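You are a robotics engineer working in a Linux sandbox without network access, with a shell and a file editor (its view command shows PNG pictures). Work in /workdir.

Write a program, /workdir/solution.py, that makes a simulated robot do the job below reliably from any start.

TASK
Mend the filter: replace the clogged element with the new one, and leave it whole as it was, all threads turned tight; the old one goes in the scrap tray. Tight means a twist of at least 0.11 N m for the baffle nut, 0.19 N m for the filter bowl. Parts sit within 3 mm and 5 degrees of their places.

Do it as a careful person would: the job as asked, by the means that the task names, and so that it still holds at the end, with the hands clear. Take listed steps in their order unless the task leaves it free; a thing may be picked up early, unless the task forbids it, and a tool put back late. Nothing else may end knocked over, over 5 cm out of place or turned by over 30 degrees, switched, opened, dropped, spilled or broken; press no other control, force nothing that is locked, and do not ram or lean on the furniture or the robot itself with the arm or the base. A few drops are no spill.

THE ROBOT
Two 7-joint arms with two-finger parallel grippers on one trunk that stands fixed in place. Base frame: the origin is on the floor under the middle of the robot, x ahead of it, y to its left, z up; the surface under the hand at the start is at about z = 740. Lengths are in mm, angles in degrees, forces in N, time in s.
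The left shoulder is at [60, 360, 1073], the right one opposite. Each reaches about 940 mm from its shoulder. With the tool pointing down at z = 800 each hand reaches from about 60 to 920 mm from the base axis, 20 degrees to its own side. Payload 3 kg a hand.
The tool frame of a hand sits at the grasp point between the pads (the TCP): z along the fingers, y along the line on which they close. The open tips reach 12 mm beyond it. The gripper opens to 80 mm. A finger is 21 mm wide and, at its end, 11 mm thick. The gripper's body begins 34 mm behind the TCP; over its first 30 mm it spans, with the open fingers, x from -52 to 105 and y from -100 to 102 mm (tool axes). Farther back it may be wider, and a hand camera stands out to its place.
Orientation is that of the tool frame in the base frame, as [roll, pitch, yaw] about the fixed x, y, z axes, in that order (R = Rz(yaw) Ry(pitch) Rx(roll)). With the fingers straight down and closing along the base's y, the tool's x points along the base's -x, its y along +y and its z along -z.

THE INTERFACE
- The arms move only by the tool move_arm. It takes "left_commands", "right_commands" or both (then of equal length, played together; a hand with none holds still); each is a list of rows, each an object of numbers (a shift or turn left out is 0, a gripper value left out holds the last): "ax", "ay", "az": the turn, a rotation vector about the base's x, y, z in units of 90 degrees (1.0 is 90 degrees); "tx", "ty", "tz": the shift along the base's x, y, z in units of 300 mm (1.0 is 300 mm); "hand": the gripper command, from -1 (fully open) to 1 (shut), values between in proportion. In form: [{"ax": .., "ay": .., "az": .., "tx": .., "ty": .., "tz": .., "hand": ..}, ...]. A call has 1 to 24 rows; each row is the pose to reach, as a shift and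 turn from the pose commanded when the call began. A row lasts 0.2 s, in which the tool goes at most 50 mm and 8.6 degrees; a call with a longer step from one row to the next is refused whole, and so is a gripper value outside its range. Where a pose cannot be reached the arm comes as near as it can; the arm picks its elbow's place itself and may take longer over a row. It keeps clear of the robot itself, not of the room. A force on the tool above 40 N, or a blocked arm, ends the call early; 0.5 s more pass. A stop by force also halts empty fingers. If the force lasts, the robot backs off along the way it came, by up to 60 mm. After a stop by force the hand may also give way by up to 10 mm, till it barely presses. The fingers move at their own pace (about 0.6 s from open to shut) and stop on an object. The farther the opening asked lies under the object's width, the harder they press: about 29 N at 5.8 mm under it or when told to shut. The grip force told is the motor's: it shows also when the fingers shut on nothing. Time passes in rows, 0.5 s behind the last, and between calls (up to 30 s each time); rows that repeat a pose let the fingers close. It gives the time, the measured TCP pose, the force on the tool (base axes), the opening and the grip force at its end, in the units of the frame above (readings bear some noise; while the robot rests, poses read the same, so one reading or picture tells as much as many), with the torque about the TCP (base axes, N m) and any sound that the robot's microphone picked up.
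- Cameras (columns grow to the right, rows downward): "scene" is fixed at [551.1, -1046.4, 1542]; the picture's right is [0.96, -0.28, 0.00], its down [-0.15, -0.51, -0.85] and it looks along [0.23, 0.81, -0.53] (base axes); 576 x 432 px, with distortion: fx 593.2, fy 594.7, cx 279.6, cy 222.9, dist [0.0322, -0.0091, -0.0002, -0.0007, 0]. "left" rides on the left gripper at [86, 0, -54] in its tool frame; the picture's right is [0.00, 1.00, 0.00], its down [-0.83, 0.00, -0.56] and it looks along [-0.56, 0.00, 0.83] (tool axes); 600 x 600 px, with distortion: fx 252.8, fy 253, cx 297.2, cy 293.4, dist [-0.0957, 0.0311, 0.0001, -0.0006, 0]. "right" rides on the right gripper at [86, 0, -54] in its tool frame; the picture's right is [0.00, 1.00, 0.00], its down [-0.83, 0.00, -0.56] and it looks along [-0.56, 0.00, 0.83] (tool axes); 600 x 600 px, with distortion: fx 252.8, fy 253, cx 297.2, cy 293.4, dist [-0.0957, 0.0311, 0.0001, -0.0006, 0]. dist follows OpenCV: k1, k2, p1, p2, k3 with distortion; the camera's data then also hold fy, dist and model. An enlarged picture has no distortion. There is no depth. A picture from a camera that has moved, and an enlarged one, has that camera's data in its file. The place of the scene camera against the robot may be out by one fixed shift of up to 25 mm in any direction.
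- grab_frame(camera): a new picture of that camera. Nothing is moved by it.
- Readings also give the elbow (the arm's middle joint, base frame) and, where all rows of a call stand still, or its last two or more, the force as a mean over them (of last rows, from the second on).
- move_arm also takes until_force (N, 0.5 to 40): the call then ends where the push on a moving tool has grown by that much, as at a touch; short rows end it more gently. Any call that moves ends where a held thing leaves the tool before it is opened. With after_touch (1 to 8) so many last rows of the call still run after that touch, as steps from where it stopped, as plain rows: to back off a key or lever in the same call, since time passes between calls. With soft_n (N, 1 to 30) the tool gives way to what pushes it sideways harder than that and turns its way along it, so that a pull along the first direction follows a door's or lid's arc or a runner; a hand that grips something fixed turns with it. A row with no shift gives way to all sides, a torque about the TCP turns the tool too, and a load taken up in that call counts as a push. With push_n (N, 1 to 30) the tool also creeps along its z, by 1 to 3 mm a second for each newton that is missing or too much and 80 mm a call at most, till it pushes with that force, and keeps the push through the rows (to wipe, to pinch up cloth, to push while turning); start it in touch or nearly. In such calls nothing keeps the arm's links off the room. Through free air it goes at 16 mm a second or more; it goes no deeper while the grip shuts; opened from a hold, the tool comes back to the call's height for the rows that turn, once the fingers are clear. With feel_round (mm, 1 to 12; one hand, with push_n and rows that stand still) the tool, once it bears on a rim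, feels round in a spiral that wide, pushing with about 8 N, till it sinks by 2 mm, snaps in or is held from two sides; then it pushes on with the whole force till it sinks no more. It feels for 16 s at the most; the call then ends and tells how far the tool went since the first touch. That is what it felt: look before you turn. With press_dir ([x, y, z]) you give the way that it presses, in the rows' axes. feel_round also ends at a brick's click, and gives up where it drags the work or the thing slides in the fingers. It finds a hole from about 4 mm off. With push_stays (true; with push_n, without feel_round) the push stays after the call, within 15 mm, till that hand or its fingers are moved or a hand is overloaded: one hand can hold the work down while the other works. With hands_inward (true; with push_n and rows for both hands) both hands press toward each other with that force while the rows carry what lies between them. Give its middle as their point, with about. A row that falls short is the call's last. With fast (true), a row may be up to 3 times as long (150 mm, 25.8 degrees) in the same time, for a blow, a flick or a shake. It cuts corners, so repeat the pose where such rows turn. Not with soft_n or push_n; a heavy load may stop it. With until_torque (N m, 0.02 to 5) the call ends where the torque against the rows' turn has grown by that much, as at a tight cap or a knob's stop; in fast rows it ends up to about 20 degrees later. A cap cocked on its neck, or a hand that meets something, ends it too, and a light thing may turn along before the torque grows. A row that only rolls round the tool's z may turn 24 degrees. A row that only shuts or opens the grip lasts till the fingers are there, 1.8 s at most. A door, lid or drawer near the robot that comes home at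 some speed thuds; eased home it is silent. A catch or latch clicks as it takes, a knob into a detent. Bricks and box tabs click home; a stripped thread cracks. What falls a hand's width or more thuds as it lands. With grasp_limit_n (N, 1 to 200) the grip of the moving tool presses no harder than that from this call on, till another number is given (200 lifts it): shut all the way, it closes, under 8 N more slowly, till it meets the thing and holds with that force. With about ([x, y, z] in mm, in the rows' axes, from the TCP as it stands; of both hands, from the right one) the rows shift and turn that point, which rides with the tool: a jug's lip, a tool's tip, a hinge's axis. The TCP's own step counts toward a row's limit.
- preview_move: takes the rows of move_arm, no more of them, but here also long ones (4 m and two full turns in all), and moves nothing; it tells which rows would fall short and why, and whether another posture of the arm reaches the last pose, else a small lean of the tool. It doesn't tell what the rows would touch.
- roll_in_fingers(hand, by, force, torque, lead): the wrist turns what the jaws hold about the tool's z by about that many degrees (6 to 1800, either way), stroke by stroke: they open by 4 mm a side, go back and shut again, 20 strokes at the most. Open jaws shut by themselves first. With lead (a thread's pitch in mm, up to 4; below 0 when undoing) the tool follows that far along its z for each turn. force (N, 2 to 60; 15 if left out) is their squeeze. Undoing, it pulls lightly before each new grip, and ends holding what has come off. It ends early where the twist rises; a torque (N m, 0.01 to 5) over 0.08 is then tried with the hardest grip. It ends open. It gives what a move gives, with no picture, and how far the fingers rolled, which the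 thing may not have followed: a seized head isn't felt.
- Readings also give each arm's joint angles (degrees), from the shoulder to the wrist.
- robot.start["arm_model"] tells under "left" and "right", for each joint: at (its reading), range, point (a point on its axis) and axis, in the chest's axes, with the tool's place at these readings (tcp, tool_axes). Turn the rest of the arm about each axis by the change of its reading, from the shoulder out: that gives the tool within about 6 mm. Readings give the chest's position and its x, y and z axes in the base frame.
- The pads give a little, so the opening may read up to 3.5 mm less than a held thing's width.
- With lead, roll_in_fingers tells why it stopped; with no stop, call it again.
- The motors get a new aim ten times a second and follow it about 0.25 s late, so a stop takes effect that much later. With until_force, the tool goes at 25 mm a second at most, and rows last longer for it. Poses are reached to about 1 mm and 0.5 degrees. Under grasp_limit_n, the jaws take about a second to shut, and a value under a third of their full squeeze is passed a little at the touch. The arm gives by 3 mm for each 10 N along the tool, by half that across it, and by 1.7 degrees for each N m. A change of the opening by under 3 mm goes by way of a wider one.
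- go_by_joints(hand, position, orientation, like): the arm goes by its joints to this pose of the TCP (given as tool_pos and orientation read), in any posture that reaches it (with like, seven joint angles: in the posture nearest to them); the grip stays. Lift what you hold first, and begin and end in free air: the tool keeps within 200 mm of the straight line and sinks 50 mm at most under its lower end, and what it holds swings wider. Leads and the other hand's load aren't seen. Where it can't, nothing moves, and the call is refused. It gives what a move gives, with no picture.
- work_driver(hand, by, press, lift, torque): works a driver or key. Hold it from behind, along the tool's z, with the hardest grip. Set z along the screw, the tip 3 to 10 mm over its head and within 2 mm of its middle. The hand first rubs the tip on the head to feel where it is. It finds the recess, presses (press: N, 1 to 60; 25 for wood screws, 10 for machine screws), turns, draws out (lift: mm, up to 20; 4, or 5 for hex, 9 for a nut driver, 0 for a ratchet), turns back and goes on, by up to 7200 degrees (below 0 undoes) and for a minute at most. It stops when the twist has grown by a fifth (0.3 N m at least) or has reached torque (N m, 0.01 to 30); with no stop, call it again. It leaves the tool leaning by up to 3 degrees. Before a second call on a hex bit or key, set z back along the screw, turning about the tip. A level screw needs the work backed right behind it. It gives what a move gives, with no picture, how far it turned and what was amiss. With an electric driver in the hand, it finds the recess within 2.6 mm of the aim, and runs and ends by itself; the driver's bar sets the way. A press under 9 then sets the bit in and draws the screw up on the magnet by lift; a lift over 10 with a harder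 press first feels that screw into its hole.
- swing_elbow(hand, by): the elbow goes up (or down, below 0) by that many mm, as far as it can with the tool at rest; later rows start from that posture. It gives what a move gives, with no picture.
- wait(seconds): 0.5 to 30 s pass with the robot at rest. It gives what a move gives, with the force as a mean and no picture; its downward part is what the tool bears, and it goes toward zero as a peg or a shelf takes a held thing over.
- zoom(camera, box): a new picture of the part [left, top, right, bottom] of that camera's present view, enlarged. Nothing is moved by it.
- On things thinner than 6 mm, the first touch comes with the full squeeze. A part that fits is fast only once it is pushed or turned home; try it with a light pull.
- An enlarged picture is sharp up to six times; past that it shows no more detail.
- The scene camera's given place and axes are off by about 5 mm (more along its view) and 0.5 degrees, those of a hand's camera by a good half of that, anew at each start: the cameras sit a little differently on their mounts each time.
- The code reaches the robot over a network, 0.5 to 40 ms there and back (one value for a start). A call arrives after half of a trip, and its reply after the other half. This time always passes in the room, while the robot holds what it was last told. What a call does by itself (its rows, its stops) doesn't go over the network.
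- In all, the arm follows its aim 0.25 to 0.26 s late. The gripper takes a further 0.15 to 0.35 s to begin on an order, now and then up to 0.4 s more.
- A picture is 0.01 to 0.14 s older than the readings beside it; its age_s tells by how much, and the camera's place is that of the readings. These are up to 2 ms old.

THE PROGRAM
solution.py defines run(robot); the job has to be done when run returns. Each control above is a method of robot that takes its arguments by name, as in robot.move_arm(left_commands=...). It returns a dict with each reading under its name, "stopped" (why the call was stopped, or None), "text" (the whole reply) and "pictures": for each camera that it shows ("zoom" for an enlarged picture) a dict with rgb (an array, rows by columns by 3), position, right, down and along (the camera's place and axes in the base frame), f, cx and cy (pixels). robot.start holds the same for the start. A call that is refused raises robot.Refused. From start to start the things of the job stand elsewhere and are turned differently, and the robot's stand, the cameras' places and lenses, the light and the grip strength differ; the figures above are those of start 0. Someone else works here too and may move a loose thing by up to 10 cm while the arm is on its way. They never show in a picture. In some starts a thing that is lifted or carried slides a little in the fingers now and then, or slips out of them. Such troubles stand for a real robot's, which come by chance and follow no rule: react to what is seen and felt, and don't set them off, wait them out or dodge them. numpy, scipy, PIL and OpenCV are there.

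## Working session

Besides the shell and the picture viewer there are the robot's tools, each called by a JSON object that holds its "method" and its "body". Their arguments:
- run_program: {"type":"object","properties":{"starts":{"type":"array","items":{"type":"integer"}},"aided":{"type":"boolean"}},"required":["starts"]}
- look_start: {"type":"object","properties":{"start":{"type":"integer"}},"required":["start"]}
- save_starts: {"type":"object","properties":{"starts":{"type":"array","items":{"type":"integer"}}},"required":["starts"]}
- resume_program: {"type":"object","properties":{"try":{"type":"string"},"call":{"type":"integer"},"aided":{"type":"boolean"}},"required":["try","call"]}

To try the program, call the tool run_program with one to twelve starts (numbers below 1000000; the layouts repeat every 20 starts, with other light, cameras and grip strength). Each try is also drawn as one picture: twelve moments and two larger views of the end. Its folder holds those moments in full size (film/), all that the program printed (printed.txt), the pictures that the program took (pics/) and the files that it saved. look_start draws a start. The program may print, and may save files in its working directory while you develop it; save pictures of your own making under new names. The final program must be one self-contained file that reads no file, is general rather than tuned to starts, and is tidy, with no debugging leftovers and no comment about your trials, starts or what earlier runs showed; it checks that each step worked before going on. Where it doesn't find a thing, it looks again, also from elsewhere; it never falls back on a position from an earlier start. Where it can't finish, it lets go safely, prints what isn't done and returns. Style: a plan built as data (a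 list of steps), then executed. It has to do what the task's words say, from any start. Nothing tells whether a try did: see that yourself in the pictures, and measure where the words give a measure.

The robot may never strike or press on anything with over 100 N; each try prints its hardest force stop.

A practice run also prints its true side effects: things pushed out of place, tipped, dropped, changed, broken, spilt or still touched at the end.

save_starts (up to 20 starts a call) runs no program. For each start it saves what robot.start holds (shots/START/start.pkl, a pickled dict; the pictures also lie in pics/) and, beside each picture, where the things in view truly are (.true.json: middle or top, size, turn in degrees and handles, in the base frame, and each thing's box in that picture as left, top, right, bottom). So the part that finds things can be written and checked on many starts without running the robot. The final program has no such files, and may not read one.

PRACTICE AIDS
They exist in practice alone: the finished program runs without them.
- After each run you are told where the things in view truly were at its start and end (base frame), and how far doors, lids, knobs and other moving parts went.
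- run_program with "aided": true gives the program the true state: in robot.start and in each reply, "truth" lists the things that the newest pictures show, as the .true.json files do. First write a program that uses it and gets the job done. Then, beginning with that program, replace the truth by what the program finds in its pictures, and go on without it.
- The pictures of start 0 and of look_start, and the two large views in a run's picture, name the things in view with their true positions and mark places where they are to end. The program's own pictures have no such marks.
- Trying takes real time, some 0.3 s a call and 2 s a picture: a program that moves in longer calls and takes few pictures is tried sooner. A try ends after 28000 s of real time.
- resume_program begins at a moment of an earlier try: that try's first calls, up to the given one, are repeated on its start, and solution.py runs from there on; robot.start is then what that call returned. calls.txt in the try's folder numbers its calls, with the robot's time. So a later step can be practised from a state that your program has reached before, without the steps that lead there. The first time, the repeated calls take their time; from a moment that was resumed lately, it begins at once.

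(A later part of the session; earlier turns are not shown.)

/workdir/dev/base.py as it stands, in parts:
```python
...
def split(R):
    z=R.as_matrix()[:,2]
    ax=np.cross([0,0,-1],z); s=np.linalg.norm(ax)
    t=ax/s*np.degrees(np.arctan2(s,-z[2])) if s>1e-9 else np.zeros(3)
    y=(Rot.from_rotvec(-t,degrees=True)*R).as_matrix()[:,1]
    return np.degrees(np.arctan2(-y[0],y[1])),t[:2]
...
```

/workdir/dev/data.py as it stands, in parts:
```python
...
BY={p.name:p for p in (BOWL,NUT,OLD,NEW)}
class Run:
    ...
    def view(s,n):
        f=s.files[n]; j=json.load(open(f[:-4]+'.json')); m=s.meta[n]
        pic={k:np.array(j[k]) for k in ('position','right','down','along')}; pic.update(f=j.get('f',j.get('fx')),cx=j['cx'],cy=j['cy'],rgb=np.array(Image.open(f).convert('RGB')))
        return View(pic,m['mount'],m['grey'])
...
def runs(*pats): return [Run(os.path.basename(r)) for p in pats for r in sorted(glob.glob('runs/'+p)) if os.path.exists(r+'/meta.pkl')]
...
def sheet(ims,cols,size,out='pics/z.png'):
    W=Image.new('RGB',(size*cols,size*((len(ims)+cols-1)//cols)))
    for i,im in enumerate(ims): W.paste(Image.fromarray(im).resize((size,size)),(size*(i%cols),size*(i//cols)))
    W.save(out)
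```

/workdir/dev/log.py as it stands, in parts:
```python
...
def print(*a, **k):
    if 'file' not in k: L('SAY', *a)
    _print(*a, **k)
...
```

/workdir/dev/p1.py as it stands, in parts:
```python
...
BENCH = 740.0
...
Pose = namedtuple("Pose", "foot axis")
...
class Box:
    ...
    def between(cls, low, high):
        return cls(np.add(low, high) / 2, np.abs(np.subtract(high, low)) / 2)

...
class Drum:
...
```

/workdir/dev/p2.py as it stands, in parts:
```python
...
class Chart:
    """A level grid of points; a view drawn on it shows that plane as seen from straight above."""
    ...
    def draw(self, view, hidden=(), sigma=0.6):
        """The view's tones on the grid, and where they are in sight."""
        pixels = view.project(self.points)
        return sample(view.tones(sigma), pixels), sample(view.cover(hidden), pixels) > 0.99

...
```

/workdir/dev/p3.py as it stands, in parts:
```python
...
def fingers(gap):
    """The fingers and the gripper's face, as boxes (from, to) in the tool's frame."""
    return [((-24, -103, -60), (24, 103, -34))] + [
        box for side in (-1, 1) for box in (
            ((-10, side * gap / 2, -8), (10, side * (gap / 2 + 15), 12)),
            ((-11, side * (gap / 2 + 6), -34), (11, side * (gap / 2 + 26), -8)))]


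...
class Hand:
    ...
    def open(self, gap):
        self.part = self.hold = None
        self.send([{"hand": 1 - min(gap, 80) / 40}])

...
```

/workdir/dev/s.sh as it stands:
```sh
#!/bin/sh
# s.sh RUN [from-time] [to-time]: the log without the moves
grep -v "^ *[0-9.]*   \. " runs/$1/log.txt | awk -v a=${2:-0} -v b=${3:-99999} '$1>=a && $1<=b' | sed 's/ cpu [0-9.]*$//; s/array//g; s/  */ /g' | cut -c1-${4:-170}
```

```bash
cd /workdir; dev/s.sh 021_start216 230 | head -60; echo; dev/s.sh 021_start217 100 330 | head -70
```

```text
 234.7 measure_stand left [ 0.4 0.5 -2.3 0.1 -0.3 -0.2] [ 765.6 -101. ]
 250.8 check_goal tray [806.4 118.9]
 260.9 examine clogged element pic 143 0.70 at [805.5 119.4 760. ] tip 0 err [ 0.5 -0.6 0. ] truetilt 0
 260.9 STEP put the new element on the stem
 265.3 can_reach True [ 663.4 -258.2 764. 40. 0. ] [ 765.5 -100.3 840. 70. 0. ]
 265.3 choose_grip right [ 663.4 -258.2 764. 40. 0. ] slant -0 skew 0 -> filter [ 765.5 -100.3]
 269.7 examine new element pic 148 0.70 at [ 667. -261.1 756. ] tip 0 err [ 1. -0.1 0. ] truetilt 0
 272.4 examine new element pic 150 0.09 at [ 671.6 -260. 751.5] tip 90 err [28.6 65. -4.5] truetilt 0
 275.6 examine new element pic 153 0.26 at [665.9 503.6 751.5] tip 90 err [ 23.9 832.6 -4.5] truetilt 0
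 275.6 examine new element pic 154 0.71 at [ 642.6 -330.2 756. ] tip 0 err [ 0.6 -1.2 0. ] truetilt 0
 275.6 examine new element pic 155 0.23 at [631.7 502.5 751.5] tip 90 err [-10.3 831.5 -4.5] truetilt 0
 275.6 height_on_filter new element pic 156 0.46 rise -2.00 (([ 642., -329., 756.]), 0)
 275.6 can_reach True [ 642.6 -330.2 764. 40. 0. ] [ 765.5 -100.3 840. 70. 0. ]
 275.6 choose_grip right [ 642.6 -330.2 764. 40. 0. ] slant -0 skew 0 -> filter [ 765.5 -100.3]
 281.5 examine new element pic 160 0.69 at [ 642.7 -329.2 756. ] tip 0 err [ 0.7 -0.2 0. ] truetilt 0
 283.9 examine new element pic 162 0.63 at [ 642.5 -329. 756. ] tip 0 err [ 0.5 -0. 0. ] truetilt 0
 294.7 SAY put the new element on the stem: the new element slipped out of the fingers
 298.5 examine new element pic 173 0.28 at [574.1 454.9 751.5] tip 90 err [-167.9 818.9 -4.5] truetilt 180
 298.5 examine new element pic 174 0.22 at [574.4 339.5 751.5] tip 90 err [-167.6 703.5 -4.5] truetilt 180
 298.5 examine new element pic 175 0.00 at [ 546.7 -160.5 751.5] tip 90 err [-195.3 203.5 -4.5] truetilt 180
 298.5 height_on_filter new element pic 176 0.35 rise 5.80 (([ 742., -364., 756.]), 180)
 298.5 examine new element pic 178 0.00 at [858.4 151.9 751.5] tip 90 err [116.4 515.9 -4.5] truetilt 180
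 298.5 examine new element pic 179 0.00 at [767.7 116.2 751.5] tip 90 err [ 25.7 480.2 -4.5] truetilt 180
 298.5 examine new element pic 180 0.46 at [ 726.4 -122.3 759.5] tip 90 err [-15.6 241.7 3.5] truetilt 180
 298.5 height_on_filter new element pic 181 0.21 rise -4.00 (([ 742., -364., 756.]), 180)
 298.5 SAY put the new element on the stem: the new element lies where no hand can take it
 315.1 examine new element pic 185 0.22 at [574.3 329.1 751.5] tip 90 err [-167.7 693.1 -4.5] truetilt 180
 315.1 examine new element pic 186 0.33 at [ 561.7 -131.1 751.5] tip 90 err [-180.3 232.9 -4.5] truetilt 180
 315.1 examine new element pic 187 0.00 at [ 549.5 -176.7 751.5] tip 90 err [-192.5 187.3 -4.5] truetilt 180
 315.1 height_on_filter new element pic 188 0.35 rise 2.60 (([ 742., -364., 756.]), 180)
 315.1 examine new element pic 190 0.00 at [846.7 86.6 756. ] tip 0 err [104.7 450.6 0. ] truetilt 180
 315.1 examine new element pic 191 0.00 at [767.6 115.5 751.5] tip 90 err [ 25.6 479.5 -4.5] truetilt 180
 315.1 examine new element pic 192 0.46 at [ 726.6 -122.4 759.5] tip 90 err [-15.4 241.6 3.5] truetilt 180
 315.1 height_on_filter new element pic 193 0.21 rise -4.00 (([ 742., -364., 756.]), 180)
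 315.1 SAY put the new element on the stem: the new element lies where no hand can take it
 328.9 examine new element pic 197 0.21 at [574.6 243. 751.5] tip 90 err [-167.4 607. -4.5] truetilt 180
 328.9 examine new element pic 198 0.00 at [ 545.8 -159.4 751.5] tip 90 err [-196.2 204.6 -4.5] truetilt 180
 328.9 examine new element pic 199 0.00 at [ 549.7 -180.5 751.5] tip 90 err [-192.3 183.5 -4.5] truetilt 180
 328.9 height_on_filter new element pic 200 0.35 rise 2.60 (([ 742., -364., 756.]), 180)
 328.9 examine new element pic 202 0.00 at [856.8 72.2 751.5] tip 90 err [114.8 436.2 -4.5] truetilt 180
 328.9 examine new element pic 203 0.00 at [767.6 115.3 751.5] tip 90 err [ 25.6 479.3 -4.5] truetilt 180
 328.9 examine new element pic 204 0.45 at [1002.4 540.5 751.5] tip 90 err [260.4 904.5 -4.5] truetilt 180
 328.9 height_on_filter new element pic 205 0.21 rise -4.00 (([ 742., -364., 756.]), 180)
 328.9 SAY put the new element on the stem: the new element lies where no hand can take it
 328.9 examine new element pic 207 0.00 at [854.1 62.5 751.5] tip 90 err [112.1 426.5 -4.5] truetilt 180
 328.9 examine new element pic 208 0.45 at [1022.4 546.1 751.5] tip 90 err [280.4 910.1 -4.5] truetilt 180
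 328.9 examine new element pic 209 0.00 at [767.6 115.3 751.5] tip 90 err [ 25.6 479.3 -4.5] truetilt 180
 328.9 height_on_filter new element pic 210 0.21 rise -4.00 (([ 742., -364., 756.]), 180)
 328.9 SAY put the new element on the stem: the new element lies where no hand can take it
 328.9 examine new element pic 212 0.00 at [856.6 71.5 751.5] tip 90 err [114.6 435.5 -4.5] truetilt 180
 328.9 examine new element pic 213 0.00 at [767.6 115.5 751.5] tip 90 err [ 25.6 479.5 -4.5] truetilt 180
 328.9 examine new element pic 214 0.46 at [1040.5 551.5 751.5] tip 90 err [298.5 915.5 -4.5] truetilt 180
 328.9 height_on_filter new element pic 215 0.21 rise -4.00 (([ 742., -364., 756.]), 180)
 328.9 SAY put the new element on the stem: the new element lies where no hand can take it
 328.9 examine new element pic 217 0.00 at [852. 76.3 751.5] tip 90 err [110. 440.3 -4.5] truetilt 180
 328.9 examine new element pic 218 0.00 at [767.7 115.5 751.5] tip 90 err [ 25.7 479.5 -4.5] truetilt 180
 328.9 examine new element pic 219 0.46 at [1025. 546.8 751.5] tip 90 err [283. 910.8 -4.5] truetilt 180
 328.9 height_on_filter new element pic 220 0.21 rise -4.00 (([ 742., -364., 756.]), 180)
 328.9 SAY put the new element on the stem: the new element lies where no hand can take it
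 368.6 SAY Not done: put the new element on the stem; put the baffle nut on; screw the baffle nut tight; put the filter bowl on; screw the filter bowl tight; draw the han

 110.9 SAY set the filter bowl aside: the filter bowl slipped out of the fingers
 113.9 examine filter bowl pic 72 0.45 at [759.8 86.3 762. ] tip 92 err [ 60.8 -87.7 0. ] truetilt 93
 113.9 height_on_filter filter bowl pic 73 0.00 rise 2.00 (([699., 174., 762.]), 93)
 113.9 SAY set the filter bowl aside: the filter bowl lies where no hand can take it
 119.1 examine filter bowl pic 76 0.44 at [759.4 83.8 762. ] tip 92 err [ 60.4 -90.2 0. ] truetilt 93
 119.1 height_on_filter filter bowl pic 77 0.00 rise 2.40 (([699., 174., 762.]), 93)
 119.1 SAY set the filter bowl aside: the filter bowl lies where no hand can take it
 124.4 examine filter bowl pic 80 0.00 at [764.1 87.3 762. ] tip 92 err [ 65.1 -86.7 0. ] truetilt 93
 124.4 height_on_filter filter bowl pic 81 0.00 rise 2.00 (([699., 174., 762.]), 93)
 124.4 examine filter bowl pic 83 0.35 at [747.5 96.8 762. ] tip 92 err [ 48.5 -77.2 0. ] truetilt 93
 130.2 examine filter bowl pic 86 0.58 at [700.2 172.7 762. ] tip 92 err [ 1.2 -1.3 0. ] truetilt 93
 130.2 height_on_filter filter bowl pic 87 0.00 rise -1.60 (([699., 174., 762.]), 93)
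 130.2 can_reach True [693.1 186.5 764.8 -62.8 0. ] [670. 195. 764.8 -20. 0. ]
 130.2 choose_grip left [693.1 186.5 764.8 -62.8 0. ] slant 92 skew 0 -> shift [670. 195.]
 137.6 examine filter bowl pic 91 0.64 at [699.6 172.6 762. ] tip 92 err [ 0.6 -1.4 0. ] truetilt 93
 140.2 examine filter bowl pic 93 0.64 at [699.8 172.4 762. ] tip 92 err [ 0.8 -1.6 0. ] truetilt 93
 151.4 check_goal shift [670. 195.]
 159.3 examine filter bowl pic 106 0.61 at [685.1 192. 762. ] tip 92 err [ 0.1 -1. 0. ] truetilt 93
 159.3 can_reach True [ 668.3 197.8 764. -199.3 40. ] [668.8 197.1 810.6 -60. -44.5]
 159.3 choose_grip left [ 668.3 197.8 764. -199.3 40. ] slant -53 skew 0 -> bench [670. 195.]
 170.7 examine filter bowl pic 110 0.62 at [685.8 192.5 762. ] tip 92 err [ 0.8 -0.5 0. ] truetilt 93
 173.7 examine filter bowl pic 112 0.60 at [685.8 192.3 762. ] tip 92 err [ 0.8 -0.7 0. ] truetilt 93
 190.3 check_goal bench [670. 195.]
 199.3 examine filter bowl pic 126 0.67 at [665.2 200.9 790. ] tip 0 err [-0.8 -0.1 0. ] truetilt 0
 199.3 STEP unscrew the baffle nut
 206.5 height_on_filter baffle nut pic 132 0.75 rise 0.00 (([765., 50., 856.]), 0)
 291.2 unscrew [764.7 50. ]
 291.2 STEP set the baffle nut aside
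 297.0 check_goal bench [670. -75.]
 305.0 examine baffle nut pic 181 0.65 at [669.7 -75.8 748. ] tip 0 err [-0.3 -0.8 0. ] truetilt 0
 305.0 STEP put the clogged element in the scrap tray
 310.8 can_reach True [764.9 49.3 840. -70. 0. ] [805.6 268.4 768. 0. 0. ]
 310.8 choose_grip left [764.9 49.3 840. -70. 0. ] slant -0 skew 0 -> tray [805.6 268.4]
 329.8 check_goal tray [805.2 269.1]
```

```bash
cd /workdir && dev/s.sh 021_start221 230 330 | head -30; echo;  dev/s.sh 021_start219 380 | head -60
```

```text
 230.0 examine new element pic 131 0.61 at [ 847.3 -281.6 756. ] tip 0 err [ 0.3 -0.6 0. ] truetilt 0
 230.0 examine new element pic 132 0.19 at [980.7 364.7 751.5] tip 90 err [133.7 645.7 -4.5] truetilt 0
 230.0 examine new element pic 133 0.19 at [1017.8 365.4 751.5] tip 90 err [170.8 646.4 -4.5] truetilt 0
 230.0 height_on_filter new element pic 134 0.16 rise 5.20 (([ 847., -281., 756.]), 0)
 230.0 can_reach True [ 847.3 -281.6 764. 10. 0. ] [ 764.8 -249.2 840. 50. 0. ]
 230.0 choose_grip right [ 847.3 -281.6 764. 10. 0. ] slant -0 skew 0 -> filter [ 764.8 -249.2]
 240.3 examine new element pic 138 0.67 at [ 846.6 -279.9 756. ] tip 0 err [-0.4 1.1 0. ] truetilt 0
 242.9 examine new element pic 140 0.62 at [ 846.4 -280. 756. ] tip 0 err [-0.6 1. 0. ] truetilt 0
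 261.3 is_down True foot 0.0 true (([ 765., -249., 832.]), 1)
 267.1 height_on_filter new element pic 157 0.70 rise 0.80 (([ 765., -249., 832.]), 0)
 267.1 STEP put the baffle nut on
 267.1 can_reach True [ 759.6 -523.6 756.5 50. 0. ] [ 764.8 -249.2 870.5 50. 0. ]
 267.1 choose_grip right [ 759.6 -523.6 756.5 50. 0. ] slant -0 skew 0 -> filter [ 764.8 -249.2]
 272.2 examine baffle nut pic 161 0.68 at [ 759.6 -523.9 748. ] tip 0 err [-0.4 0.1 0. ] truetilt 0
 276.2 examine baffle nut pic 163 0.00 at [ 762. -518.2 754.4] tip 102 err [-31. -37.2 6.4] truetilt 0
 280.5 examine baffle nut pic 166 0.64 at [ 818.8 -447. 748. ] tip 0 err [-0.2 1. 0. ] truetilt 0
 280.5 examine baffle nut pic 167 0.28 at [583.5 389.6 748. ] tip 0 err [-235.5 837.6 0. ] truetilt 0
 280.5 height_on_filter baffle nut pic 168 0.00 rise -0.60 (([ 819., -448., 748.]), 0)
 280.5 can_reach True [ 819.1 -447.9 757.3 110. -16. ] [ 764.2 -249.9 871.3 50. -16. ]
 280.5 choose_grip right [ 819.1 -447.9 757.3 110. -16. ] slant -16 skew 0 -> filter [ 764.8 -249.2]
 291.9 examine baffle nut pic 172 0.67 at [ 819. -448. 748.] tip 0 err [-0. -0. 0.] truetilt 0
 295.6 examine baffle nut pic 174 0.65 at [ 819.1 -448.2 748. ] tip 0 err [ 0.1 -0.2 0. ] truetilt 0
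 313.0 is_down True foot 0.7 true (([ 765., -250., 862.]), 0)
 321.7 height_on_filter baffle nut pic 194 0.77 rise 6.00 (([ 765., -250., 862.]), 0)
 321.7 STEP screw the baffle nut tight

 410.8 nip_up True rise 0.00 yaw 70
 419.0 height_on_filter baffle nut pic 250 0.79 rise -0.80 (([765., -50., 856.]), 0)
 419.0 tighten done
 419.0 STEP put the filter bowl on
 419.0 can_reach True [ 759.4 -210.2 809. 60. 0. ] [765.6 -50.2 875.5 70. 0. ]
 419.0 choose_grip right [ 759.4 -210.2 809. 60. 0. ] slant -0 skew 0 -> filter [765.6 -50.2]
 422.6 examine filter bowl pic 254 0.62 at [ 759.5 -210. 790. ] tip 0 err [ 0.5 -1. 0. ] truetilt 0
 425.2 examine filter bowl pic 256 0.63 at [ 759.4 -210. 790. ] tip 0 err [ 0.4 -1. 0. ] truetilt 0
 437.8 SAY put the filter bowl on: the filter bowl slipped out of the fingers
 440.6 examine filter bowl pic 268 0.57 at [ 838.2 -204.4 762. ] tip 92 err [ 0.2 -0.4 0. ] truetilt 93
 440.6 examine filter bowl pic 269 0.00 at [ 944.9 -217.8 762. ] tip 92 err [106.9 -13.8 0. ] truetilt 93
 440.6 examine filter bowl pic 270 0.00 at [ 943.6 -216.3 762. ] tip 92 err [105.6 -12.3 0. ] truetilt 93
 440.6 height_on_filter filter bowl pic 271 0.00 rise -2.40 (([ 838., -204., 762.]), 93)
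 440.6 can_reach True [ 852.7 -208.1 764.8 -14.4 -8. ] [ 790.5 -210.2 764.8 160. -8. ]
 440.6 choose_grip right [ 852.7 -208.1 764.8 -14.4 -8. ] slant -100 skew 0 -> shift [ 790. -210.]
 452.6 examine filter bowl pic 275 0.55 at [ 837.7 -204.1 762. ] tip 92 err [-0.3 -0.1 0. ] truetilt 93
 455.7 examine filter bowl pic 277 0.00 at [ 838. -204.1 762. ] tip 92 err [ 0. -0.1 0. ] truetilt 93
 459.3 examine filter bowl pic 280 0.57 at [ 837.8 -204.1 762. ] tip 92 err [-0.2 -0.1 0. ] truetilt 93
 459.3 examine filter bowl pic 281 0.00 at [789.4 -92.4 798. ] tip 0 err [-48.6 111.6 36. ] truetilt 93
 459.3 height_on_filter filter bowl pic 282 0.00 rise -4.00 (([ 838., -204., 762.]), 93)
 459.3 PREVIEW right hand would fall short: row 2, 3 (row 2: the arm is stretched; short by 7.0 mm and 16.0 degrees; another posture of the arm reaches the last pose)
 459.3 can_reach False [ 851.8 -207.8 764.7 165.2 16. ] [ 790.5 -209.2 764.7 60. 16. ]
 459.3 can_reach True [ 851.4 -207.7 764.5 -14.8 -24. ] [ 790.7 -211.2 764.5 120. -24. ]
 459.3 choose_grip right [ 851.4 -207.7 764.5 -14.8 -24. ] slant -117 skew 0 -> shift [ 790. -210.]
 467.3 examine filter bowl pic 287 0.00 at [ 838.2 -203.5 762. ] tip 92 err [0.2 0.5 0. ] truetilt 93
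 470.5 examine filter bowl pic 290 0.53 at [ 837.6 -204. 762. ] tip 92 err [-0.4 0. 0. ] truetilt 93
 470.5 examine filter bowl pic 291 0.00 at [860.2 -91.9 770. ] tip 92 err [ 22.2 112.1 8. ] truetilt 93
 470.5 height_on_filter filter bowl pic 292 -0.00 rise -4.00 (([ 838., -204., 762.]), 93)
 470.5 can_reach True [ 851.6 -207.7 764.7 165.1 16. ] [ 790.5 -209.2 764.7 60. 16. ]
 470.5 choose_grip right [ 851.6 -207.7 764.7 165.1 16. ] slant 108 skew 0 -> shift [ 790. -210.]
 483.0 examine filter bowl pic 296 0.62 at [ 838.1 -203.9 762. ] tip 92 err [0.1 0.1 0. ] truetilt 93
 485.7 examine filter bowl pic 298 0.64 at [ 837.6 -203.7 762. ] tip 92 err [-0.4 0.3 0. ] truetilt 93
 498.7 check_goal shift [ 790. -330.]
 501.9 check_goal shift [ 790. -330.]
 509.8 examine filter bowl pic 313 0.58 at [ 805.6 -334.4 762. ] tip 92 err [ 0.6 -0.4 0. ] truetilt 93
 509.8 can_reach True [ 791.1 -329.2 764.8 -19.6 0. ] [670. 75. 764.8 0. 0. ]
 509.8 choose_grip right [ 791.1 -329.2 764.8 -19.6 0. ] slant 92 skew 0 -> shift [670. 75.]
 515.6 examine filter bowl pic 317 0.59 at [ 805.9 -334.4 762. ] tip 92 err [ 0.9 -0.4 0. ] truetilt 93
 518.6 examine filter bowl pic 319 0.61 at [ 805.5 -334.3 762. ] tip 92 err [ 0.5 -0.3 0. ] truetilt 93
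 533.1 check_goal shift [670. 75.]
 541.0 examine filter bowl pic 331 0.59 at [686.3 70.2 762. ] tip 92 err [ 1.3 -0.8 0. ] truetilt 93
 541.0 can_reach True [668.6 70.3 764. 179.7 40. ] [668.1 73.4 810.6 40. -44.5]
 541.0 choose_grip right [668.6 70.3 764. 179.7 40. ] slant -53 skew 0 -> stopover [670. 75.]
 550.8 examine filter bowl pic 335 0.59 at [686.4 70.5 762. ] tip 92 err [ 1.4 -0.5 0. ] truetilt 93
 553.6 examine filter bowl pic 337 0.58 at [686.2 70.4 762. ] tip 92 err [ 1.2 -0.6 0. ] truetilt 93
 568.2 check_goal stopover [670. 75.]
 576.7 examine filter bowl pic 350 0.64 at [662.5 63.9 790. ] tip 0 err [ 0.5 -0.1 0. ] truetilt 0
 576.7 can_reach True [662.5 63.9 809. 80. 0. ] [765.6 -50.2 875.5 70. 0. ]
 576.7 choose_grip right [662.5 63.9 809. 80. 0. ] slant -0 skew 0 -> filter [765.6 -50.2]
 581.4 examine filter bowl pic 354 0.64 at [663.1 63.6 790. ] tip 0 err [ 1.1 -0.4 0. ] truetilt 0
 583.9 examine filter bowl pic 356 0.64 at [663. 63.6 790. ] tip 0 err [ 1. -0.4 0. ] truetilt 0
 605.6 is_down True foot 0.8 true (([765., -50., 857.]), 0)
 613.5 height_on_filter filter bowl pic 376 0.72 rise 4.20 (([765., -50., 857.]), 0)
 613.5 STEP screw the filter bowl tight
 666.3 nip_up True rise 0.00 yaw 87
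 673.6 height_on_filter filter bowl pic 413 0.71 rise -0.60 (([765., -50., 852.]), 0)
 673.6 tighten done
 673.6 STEP draw the hands clear
 678.0 SAY The filter is mended.
 678.0 END
```

View /workdir/runs/021_start216/film.png

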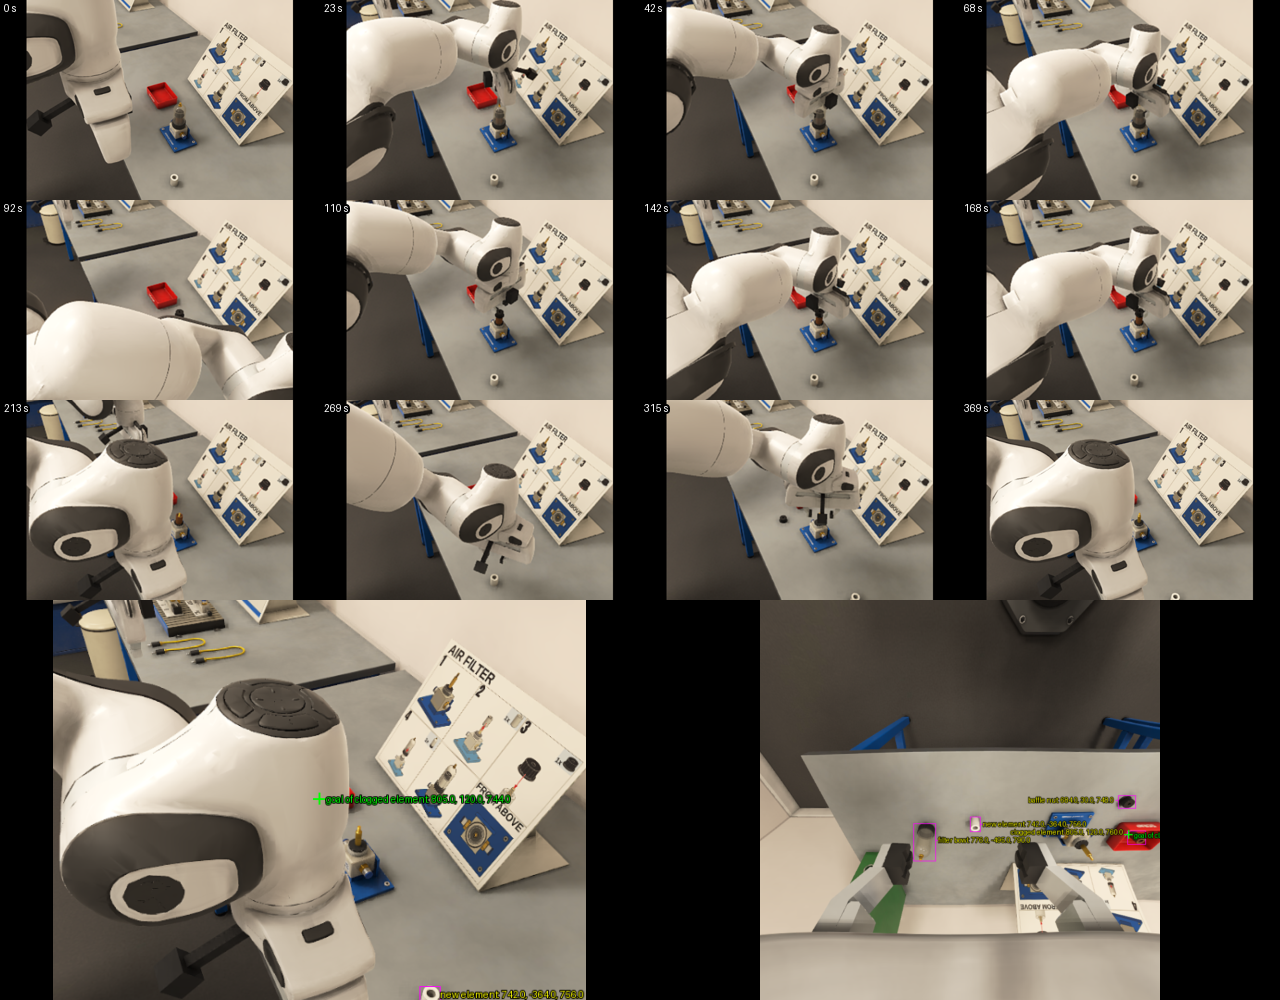

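```bash
cd /workdir && dev/s.sh 021_start216 0 235 | head -40; cat dev/data.py; grep -n "   \. 1[67][0-9] " runs/021_start216/log.txt | cut -c1-200
```

```text
 0.0 STEP look over the bench
 3.3 examine new element pic 9 0.75 at [ 663.4 -258.2 756. ] tip 0 err [-2.6 2.8 0. ] truetilt 0
 3.3 examine new element pic 10 0.23 at [1125.4 497.1 751.5] tip 90 err [459.4 758.1 -4.5] truetilt 0
 3.3 examine new element pic 11 0.00 at [791.8 194.4 751.5] tip 90 err [125.8 455.4 -4.5] truetilt 0
 3.3 survey (([763.5, -97. ]), np.float64(-1.5)) (([801. , 124.5]), np.float64(0.9977767685303854)) [(([1049.8, -28.2, 858.7]), ([ 30. , 225. , 148.5]), np.float64(-5.0))
 3.3 STEP measure where the filter stands
 21.4 measure_stand right [-3.1 1.5 2.9 -0.2 -0.1 -0. ] [ 765.5 -100.3]
 21.4 STEP unscrew the filter bowl
 27.2 height_on_filter filter bowl pic 22 0.72 rise 0.00 (([ 765., -100., 852.]), 0)
 80.6 unscrew [ 765. -100.4]
 80.6 STEP set the filter bowl aside
 86.6 check_goal bench [ 775. -375.]
 88.7 check_goal bench [ 775. -495.]
 90.9 check_goal bench [ 775. -495.]
 97.4 examine filter bowl pic 59 0.64 at [ 776.4 -496. 790. ] tip 0 err [ 0.4 -1. 0. ] truetilt 0
 97.4 STEP unscrew the baffle nut
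 106.4 height_on_filter baffle nut pic 65 0.78 rise -0.20 (([ 765., -100., 856.]), 0)
 190.2 unscrew [764.9 -99.7]
 190.2 STEP set the baffle nut aside
 194.6 check_goal bench [685. 30.]
 202.5 examine baffle nut pic 114 0.70 at [684.9 29.7 748. ] tip 0 err [ 0.9 -0.3 0. ] truetilt 0
 202.5 STEP put the clogged element in the scrap tray
 212.5 can_reach True [764.7 -99.6 839.9 -40. -16. ] [805.5 119.8 767.9 0. -16. ]
 212.5 choose_grip left [764.7 -99.6 839.9 -40. -16. ] slant -16 skew 0 -> tray [806.5 119.8]
 234.7 measure_stand left [ 0.4 0.5 -2.3 0.1 -0.3 -0.2] [ 765.6 -101. ]
import pickle,json,glob,re,sys,os
from PIL import Image
exec(''.join(open(f'/workdir/dev/p{i}.py').read() for i in (1,2,3,4)))
np.set_printoptions(suppress=True,precision=1,linewidth=200)
BY={p.name:p for p in (BOWL,NUT,OLD,NEW)}
class Run:
    def __init__(s,run):
        s.run=run; s.meta=pickle.load(open(f'runs/{run}/meta.pkl','rb'))
        calls=[l.split() for l in open(f'runs/{run}/calls.txt')]
        fs=sorted(glob.glob(f'runs/{run}/pics/*_zoom.png'),key=lambda f:int(re.findall(r'(\d+)_zoom',f)[0]))
        s.files=dict(zip(sorted(s.meta),fs)); s.lines=[l for l in open(f'runs/{run}/log.txt') if '   . ' not in l]
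    def view(s,n):
        f=s.files[n]; j=json.load(open(f[:-4]+'.json')); m=s.meta[n]
        pic={k:np.array(j[k]) for k in ('position','right','down','along')}; pic.update(f=j.get('f',j.get('fx')),cx=j['cx'],cy=j['cy'],rgb=np.array(Image.open(f).convert('RGB')))
        return View(pic,m['mount'],m['grey'])
    def events(s,kind):
        for l in s.lines:
            m=re.match(r'\s*[\d.]+ %s (\w+ \w+) pic (\d+) '%kind,l)
            if m and int(m[2]) in s.files: yield BY[m[1]],int(m[2]),l
    def truth(s,n,part):
        t=s.meta[n]['truth'].get(part.name); return t and (np.array(t['centre']),t['tilt'])
def runs(*pats): return [Run(os.path.basename(r)) for p in pats for r in sorted(glob.glob('runs/'+p)) if os.path.exists(r+'/meta.pkl')]
def overlay(view,part,pose,col=(0,255,0),im=None):
    im=view.picture['rgb'].copy() if im is None else im
    p,t,sh=outline(part,Pose(pose.foot[None],pose.axis[None]),view.eye)
    for q in view.project(p[0][sh[0]]): cv2.circle(im,(int(round(q[0])),int(round(q[1]))),2,col,-1)
    return im
def sheet(ims,cols,size,out='pics/z.png'):
    W=Image.new('RGB',(size*cols,size*((len(ims)+cols-1)//cols)))
    for i,im in enumerate(ims): W.paste(Image.fromarray(im).resize((size,size)),(size*(i%cols),size*(i//cols)))
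    W.save(out)
161: 283.9   . 161 r 5   [643.6, -328.8, 806.2] [-179.7, 0.1, -139.6] F [0.8, 0.9, 0.1] T -0.01 gap 43.3 
163: 285.8   . 163 r 2   [643.1, -328.6, 790.1] [-179.8, 0.0, -139.7] F [0.1, -0.3, 0.0] T -0.01 gap 43.3 
164: 286.8   . 164 r 2   [643.0, -328.8, 790.9] [-179.8, 0.0, -140.2] F [0.4, -0.1, 0.2] T 0.02 gap 43.3 
165: 287.7   . 165 r 2   [642.2, -328.6, 790.8] [-179.8, 0.0, -140.1] F [0.1, -0.2, 0.5] T -0.02 gap 43.3 
166: 289.4   . 166 r 6  {'until_force': 6} [642.0, -329.2, 763.9] [-179.8, 0.0, -140.1] F [-0.3, 0.3, -0.9] T -0.01 gap 43.3 
167: 291.3   . 167 r 1 H1.00  [641.9, -329.2, 763.9] [-179.8, 0.0, -140.1] F [-0.2, 0.9, 0.3] T 0.0 gap 22.0 
168: 294.7   . 168 r 15   [724.7, -173.1, 852.0] [179.6, 0.2, -119.3] F [0.6, 0.2, 0.2] T -0.05 gap 0.1 stopped in row 12 (right hand): the held thing left the tool; the commanded pose is now the meas
170: 295.8   . 169 l 1 H-0.15  [520.1, 398.2, 1021.6] [180.0, -0.1, -179.9] F [0.9, 0.4, 0.1] T 0.05 gap 45.8 
171: 297.0   . 170 r 1 H0.00  [724.6, -174.1, 852.2] [179.7, 0.2, -119.4] F [-0.1, 0.4, 0.1] T -0.01 gap 40.1 
172: 298.5   . 171 r 5   [724.5, -173.9, 935.3] [-179.9, 0.2, -119.4] F [0.7, 0.3, 0.7] T 0.02 gap 40.1 
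```

```bash
cd /workdir && python3 - <<'E'
exec(open('dev/data.py').read())
r=Run('021_start216')
print(sorted(r.files))
ns=[n for n in sorted(r.files) if 45<=n<=58 or 172<=n<=184]
print(ns)
sheet([r.view(n).picture['rgb'] for n in (ns[0],ns[1],172,177,180,184)],3,500)
E
grep -n "   \. \(4[5-9]\|5[0-9]\) " runs/021_start216/log.txt | cut -c1-200
```

```text
[3, 4, 5, 6, 7, 8, 9, 10, 11, 14, 16, 18, 22, 49, 51, 53, 59, 65, 108, 114, 115, 116, 119, 122, 124, 126, 137, 143, 148, 150, 152, 153, 154, 155, 156, 160, 162, 172, 173, 174, 175, 176, 177, 178, 179, 180, 181, 184, 185, 186, 187, 188, 189, 190, 191, 192, 193, 196, 197, 198, 199, 200, 201, 202, 203, 204, 205, 206, 207, 208, 209, 210, 211, 212, 213, 214, 215, 216, 217, 218, 219, 220]
[49, 51, 53, 172, 173, 174, 175, 176, 177, 178, 179, 180, 181, 184]
41:  77.5   . 45 r 13  {'until_torque': 0.5} [765.4, -100.4, 877.1] [-179.7, 0.4, 20.4] F [-3.3, -0.1, -0.5] T -0.02 gap 40.5 
42:  79.4   . 46 r 7  {'until_force': 6} [765.8, -99.8, 882.9] [-180.0, 0.3, 20.0] F [-0.8, -1.1, -0.2] T 0.0 gap 40.0 
43:  80.6   . 47 r 3  {'until_force': 12} [765.8, -99.9, 892.9] [-179.9, 0.1, 20.0] F [-0.9, 0.2, -0.3] T 0.01 gap 40.0 
46:  86.6   . 48 r 23   [775.9, -255.1, 856.7] [-180.0, 0.2, -129.8] F [-0.6, 1.0, -0.9] T 0.02 gap 40.0 
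48:  88.7   . 50 r 6   [775.6, -374.0, 856.5] [179.7, 0.2, -140.1] F [-1.1, 0.7, 0.8] T -0.03 gap 40.0 
50:  90.9   . 52 r 6   [776.0, -495.2, 856.4] [-179.9, 0.5, -149.9] F [-0.1, 0.1, -1.8] T 0.04 gap 40.0 
52:  91.9   . 54 r 2   [775.7, -494.6, 834.1] [-179.8, 0.5, -149.9] F [-0.5, 1.3, 0.4] T 0.0 gap 40.0 
53:  93.3   . 55 r 4  {'until_force': 4} [775.3, -494.9, 819.4] [-179.9, 0.4, -149.9] F [-0.1, 0.3, -1.0] T 0.0 gap 40.0 
54:  94.8   . 56 r 12  {'until_force': 4} [775.7, -495.2, 814.3] [-179.9, 0.4, -149.9] F [-0.1, 0.2, 0.5] T -0.01 gap 40.0 stopped in row 5 (right hand): the force on the tool changed by as much as wa
55:  95.9   . 57 r 1 H-0.30  [775.8, -495.2, 814.3] [179.7, 0.1, -149.9] F [-0.1, 0.1, 1.2] T 0.01 gap 52.1 
56:  97.4   . 58 r 3   [775.2, -495.6, 894.2] [179.8, 0.0, -150.0] F [-0.8, -0.2, 0.2] T 0.0 gap 52.1 
```

View /workdir/pics/z.png

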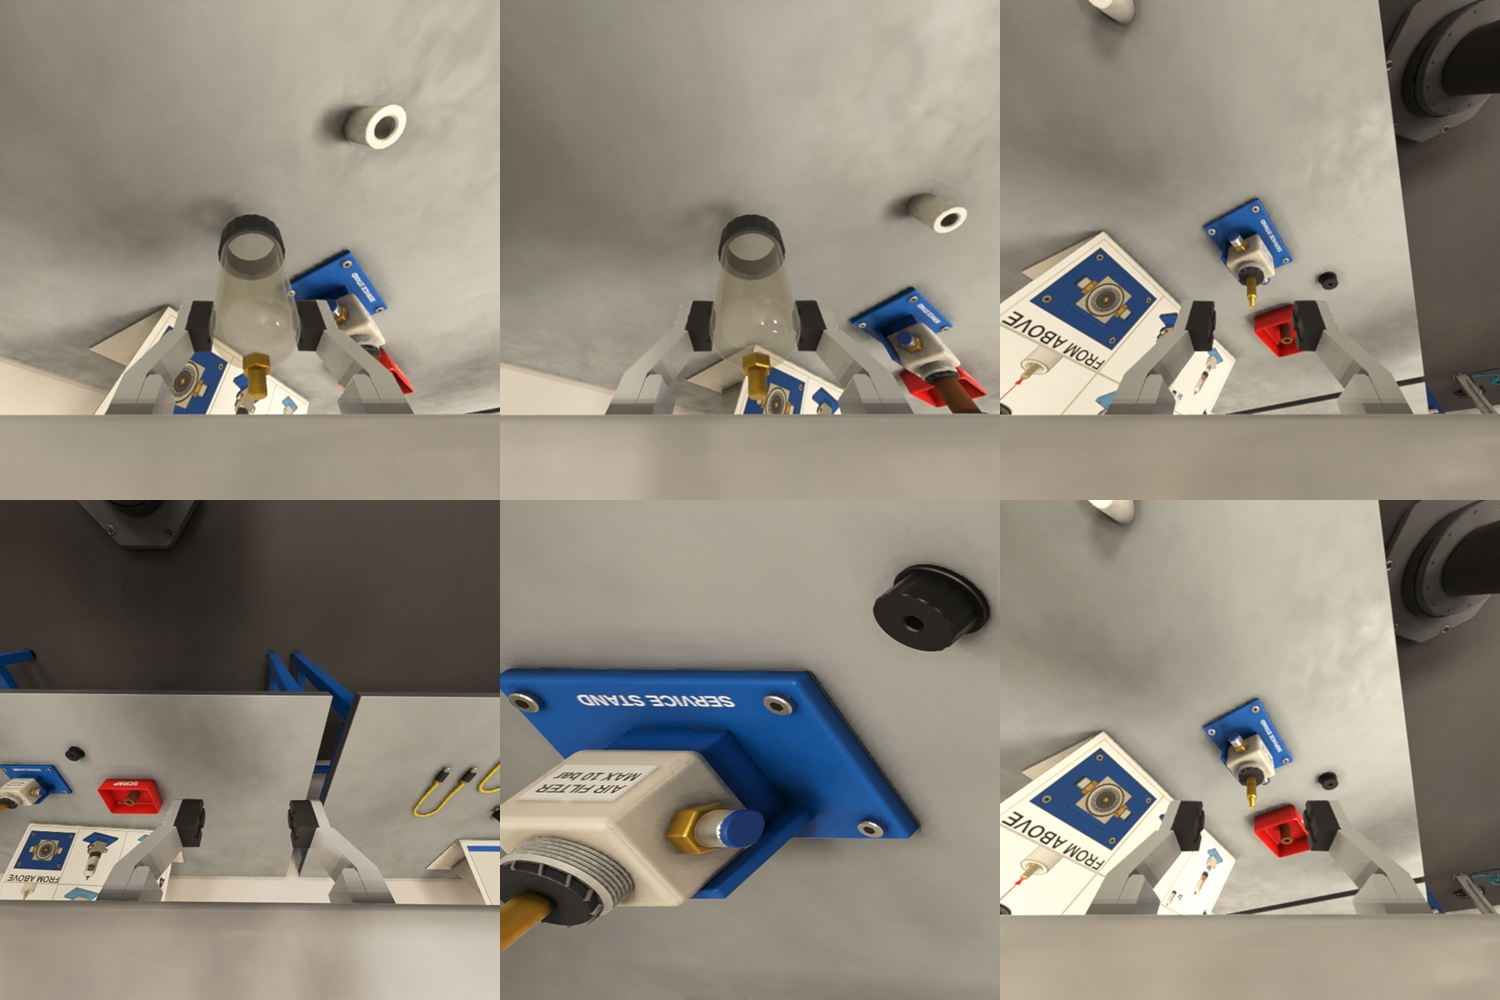

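```bash
cd /workdir && cat > dev/stats.py <<'E'
import re,glob,sys,numpy as np
rows=[]
for pat in sys.argv[1:]:
  for f in glob.glob(f'runs/{pat}/log.txt'):
    for l in open(f):
        m=re.match(r'\s*[\d.]+ examine (\w+ \w+) pic (\d+) (-?[\d.]+) at \[(.*?)\] tip (\d+) err \[(.*?)\] truetilt (\d+)',l)
        if m:
            e=np.linalg.norm([float(x) for x in m[6].split()]); rows.append((m[1],float(m[3]),e,int(m[5]),int(m[7]),f.split('/')[1],m[2]))
for p in ('new element','clogged element','baffle nut','filter bowl'):
    for lying in (0,1):
        t=sorted(r[1] for r in rows if r[0]==p and r[2]<8 and (45<r[4]<135)==lying)
        print(p,'lying' if lying else 'upright','true n',len(t),t[:14],np.median(t) if t else '')
    f=sorted([(r[1],r[5][-3:],r[6]) for r in rows if r[0]==p and r[2]>=15],reverse=True); print('   false n',len(f),f[:10])
E
python3 dev/stats.py '021*' '017*'
cat > /tmp/t.py <<'E'
exec(open('dev/data.py').read())
def own(m,grow):
    R=Rotation.from_rotvec(m['rot']); p=m['point']
    o=[Box(p+R.apply(b.centre),b.half+2,R) for b in (Box.between(*x) for x in fingers(m['gap']))]
    if m['part']:
        pose=Pose(p+R.apply(m['hold'][0]),R.apply(m['hold'][1])); o+=[Drum(pose,r+grow,a-grow,b+grow) for r,a,b in BY[m['part']].drums]
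    return o
ims=[]
for r in runs('021*'):
    L=open(f'runs/{r.run}/log.txt').read().split('\n')
    for i,l in enumerate(L):
        if 'check_goal' in l and 'tray' not in l:
            k=[x for x in L[:i] if '   . ' in x][-1]; n=int(k.split()[2])+1; m=r.meta[n]; v=r.view(n)
            R=Rotation.from_rotvec(m['rot']); xy=(m['point']+R.apply(m['hold'][0]+BY[m['part']].grip*m['hold'][1]))[:2]
            o=[]
            for g in (0,2,4,6):
                chart=Chart(xy,(40,40),1.0,BENCH); tones,seen=chart.draw(v,own(m,g),1.0)
                slope=np.linalg.norm(np.gradient(tones,axis=(0,1)),axis=(0,3)); o.append((int(((slope>0.08)&seen).sum()),round(seen.mean(),2)))
                if g==0 and o[-1][0]>30:
                    im=np.clip(np.exp(tones)*128,0,255).astype(np.uint8); im[~seen]//=2; im[(slope>.08)&seen]=(255,0,0); ims.append(im)
            print(r.run,n,m['part'],[(a,float(b)) for a,b in o])
sheet(ims,5,240)
E
python3 /tmp/t.py
```

```text
new element upright true n 89 [0.39, 0.4, 0.43, 0.44, 0.5, 0.52, 0.54, 0.55, 0.56, 0.57, 0.57, 0.57, 0.58, 0.59] 0.66
new element lying true n 12 [0.7, 0.7, 0.73, 0.73, 0.75, 0.76, 0.77, 0.83, 0.83, 0.83, 0.84, 0.85] 0.765
   false n 114 [(0.51, '201', '14'), (0.47, '204', '159'), (0.46, '216', '219'), (0.46, '216', '214'), (0.46, '216', '192'), (0.46, '216', '180'), (0.45, '216', '208'), (0.45, '216', '204'), (0.45, '206', '12'), (0.45, '204', '157')]
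clogged element upright true n 22 [0.64, 0.67, 0.67, 0.68, 0.68, 0.69, 0.69, 0.7, 0.7, 0.7, 0.7, 0.7, 0.71, 0.71] 0.7
clogged element lying true n 0 [] 
   false n 0 []
baffle nut upright true n 76 [0.53, 0.57, 0.58, 0.58, 0.59, 0.59, 0.59, 0.59, 0.59, 0.6, 0.6, 0.6, 0.6, 0.6] 0.64
baffle nut lying true n 0 [] 
   false n 11 [(0.61, '204', '255'), (0.52, '211', '70'), (0.36, '206', '107'), (0.33, '209', '115'), (0.29, '204', '241'), (0.28, '221', '167'), (0.27, '206', '108'), (0.27, '204', '221'), (0.23, '217', '255'), (0.0, '224', '167')]
filter bowl upright true n 78 [0.62, 0.62, 0.62, 0.62, 0.63, 0.63, 0.63, 0.63, 0.63, 0.63, 0.63, 0.63, 0.63, 0.63] 0.65
filter bowl lying true n 42 [0.0, 0.0, 0.49, 0.53, 0.53, 0.54, 0.54, 0.54, 0.55, 0.56, 0.57, 0.57, 0.57, 0.57] 0.59
   false n 42 [(0.45, '217', '72'), (0.44, '217', '76'), (0.4, '217', '52'), (0.35, '217', '83'), (0.0, '219', '291'), (0.0, '219', '281'), (0.0, '219', '270'), (0.0, '219', '269'), (0.0, '217', '80'), (0.0, '217', '49')]
021_start213 44 filter bowl [(0, 0.62), (0, 0.58), (0, 0.52), (0, 0.46)]
021_start213 99 baffle nut [(7, 0.94), (0, 0.88), (0, 0.83), (0, 0.76)]
021_start214 97 baffle nut [(0, 1.0), (0, 1.0), (0, 1.0), (0, 1.0)]
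021_start215 43 filter bowl [(0, 0.62), (0, 0.57), (0, 0.52), (0, 0.46)]
021_start215 97 baffle nut [(0, 1.0), (0, 1.0), (0, 1.0), (0, 1.0)]
021_start216 49 filter bowl [(50, 0.62), (0, 0.57), (0, 0.52), (0, 0.46)]
021_start216 51 filter bowl [(67, 0.62), (0, 0.57), (0, 0.52), (0, 0.46)]
021_start216 53 filter bowl [(13, 0.62), (0, 0.57), (0, 0.51), (0, 0.46)]
021_start216 108 baffle nut [(0, 0.91), (0, 0.86), (0, 0.8), (0, 0.74)]
021_start217 100 filter bowl [(16, 0.89), (0, 0.82), (0, 0.74), (0, 0.66)]
021_start217 120 filter bowl [(5, 0.99), (5, 0.99), (5, 0.98), (5, 0.93)]
021_start217 175 baffle nut [(0, 0.91), (0, 0.86), (0, 0.8), (0, 0.73)]
021_start218 46 filter bowl [(0, 0.62), (0, 0.57), (0, 0.52), (0, 0.47)]
021_start218 103 baffle nut [(0, 1.0), (0, 1.0), (0, 1.0), (0, 1.0)]
021_start219 46 filter bowl [(0, 0.62), (0, 0.56), (0, 0.51), (0, 0.46)]
021_start219 97 baffle nut [(0, 1.0), (0, 1.0), (0, 1.0), (0, 1.0)]
021_start219 305 filter bowl [(54, 0.67), (33, 0.6), (1, 0.51), (0, 0.43)]
021_start219 307 filter bowl [(5, 0.67), (0, 0.59), (0, 0.5), (0, 0.41)]
021_start219 325 filter bowl [(0, 0.91), (0, 0.84), (0, 0.74), (0, 0.64)]
021_start219 344 filter bowl [(3, 0.98), (3, 0.97), (3, 0.94), (3, 0.89)]
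021_start220 52 filter bowl [(23, 0.63), (0, 0.57), (0, 0.52), (0, 0.47)]
021_start220 107 baffle nut [(0, 1.0), (0, 1.0), (0, 1.0), (0, 1.0)]
021_start221 47 filter bowl [(1, 0.63), (0, 0.58), (0, 0.53), (0, 0.47)]
021_start221 102 baffle nut [(0, 1.0), (0, 1.0), (0, 1.0), (0, 1.0)]
021_start222 45 filter bowl [(0, 0.62), (0, 0.57), (0, 0.52), (0, 0.46)]
021_start222 95 baffle nut [(0, 1.0), (0, 1.0), (0, 1.0), (0, 1.0)]
021_start223 46 filter bowl [(0, 0.63), (0, 0.58), (0, 0.53), (0, 0.47)]
021_start223 102 baffle nut [(0, 0.92), (0, 0.87), (0, 0.81), (0, 0.74)]
021_start224 46 filter bowl [(0, 0.62), (0, 0.57), (0, 0.51), (0, 0.46)]
021_start224 102 baffle nut [(0, 0.92), (0, 0.86), (0, 0.8), (0, 0.74)]
```

View /workdir/pics/z.png

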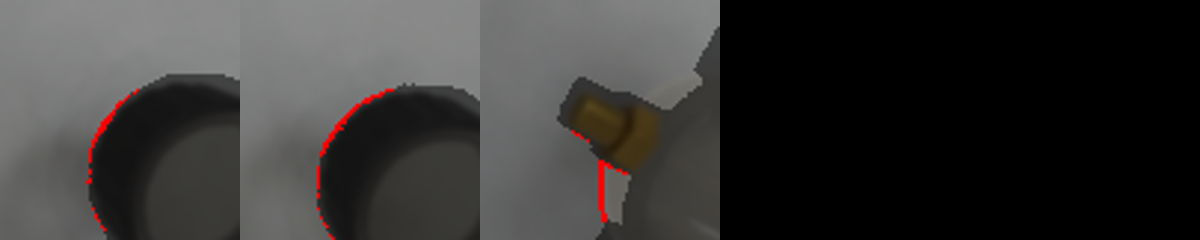

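```bash
cd /workdir && python3 - <<'E'
exec(open('dev/data.py').read())
ims=[]
for run,ns in (('021_start219',(277,287,296)),('021_start217',(71,72,85)),('017_start204',(255,)),('017_start201',(14,))):
    r=Run(run)
    for n in ns: ims.append(r.view(n).picture['rgb'])
sheet(ims,4,400)
E
dev/s.sh 021_start217 80 112
```

```text
 80.6 SAY set the filter bowl aside: the filter bowl slipped out of the fingers
 83.1 examine filter bowl pic 49 0.00 at [738.2 103.9 762. ] tip 92 err [ 41.2 -67.1 0. ] truetilt 93
 83.1 height_on_filter filter bowl pic 50 0.00 rise 2.60 (([697., 171., 762.]), 93)
 83.1 examine filter bowl pic 52 0.40 at [748.4 82.6 762. ] tip 92 err [ 51.4 -88.4 0. ] truetilt 93
 89.1 examine filter bowl pic 55 0.59 at [696.9 169.5 762. ] tip 92 err [-0.1 -1.5 0. ] truetilt 93
 89.1 height_on_filter filter bowl pic 56 0.00 rise -1.60 (([697., 171., 762.]), 93)
 89.1 can_reach True [691.5 184.1 764.8 -69.5 0. ] [670. 195. 764.8 -20. 0. ]
 89.1 choose_grip left [691.5 184.1 764.8 -69.5 0. ] slant 92 skew 0 -> shift [670. 195.]
 96.8 examine filter bowl pic 60 0.64 at [697.1 169.3 762. ] tip 92 err [ 0.1 -1.7 0. ] truetilt 93
 99.8 examine filter bowl pic 62 0.65 at [697.2 169.2 762. ] tip 92 err [ 0.2 -1.8 0. ] truetilt 93
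 110.9 SAY set the filter bowl aside: the filter bowl slipped out of the fingers
```

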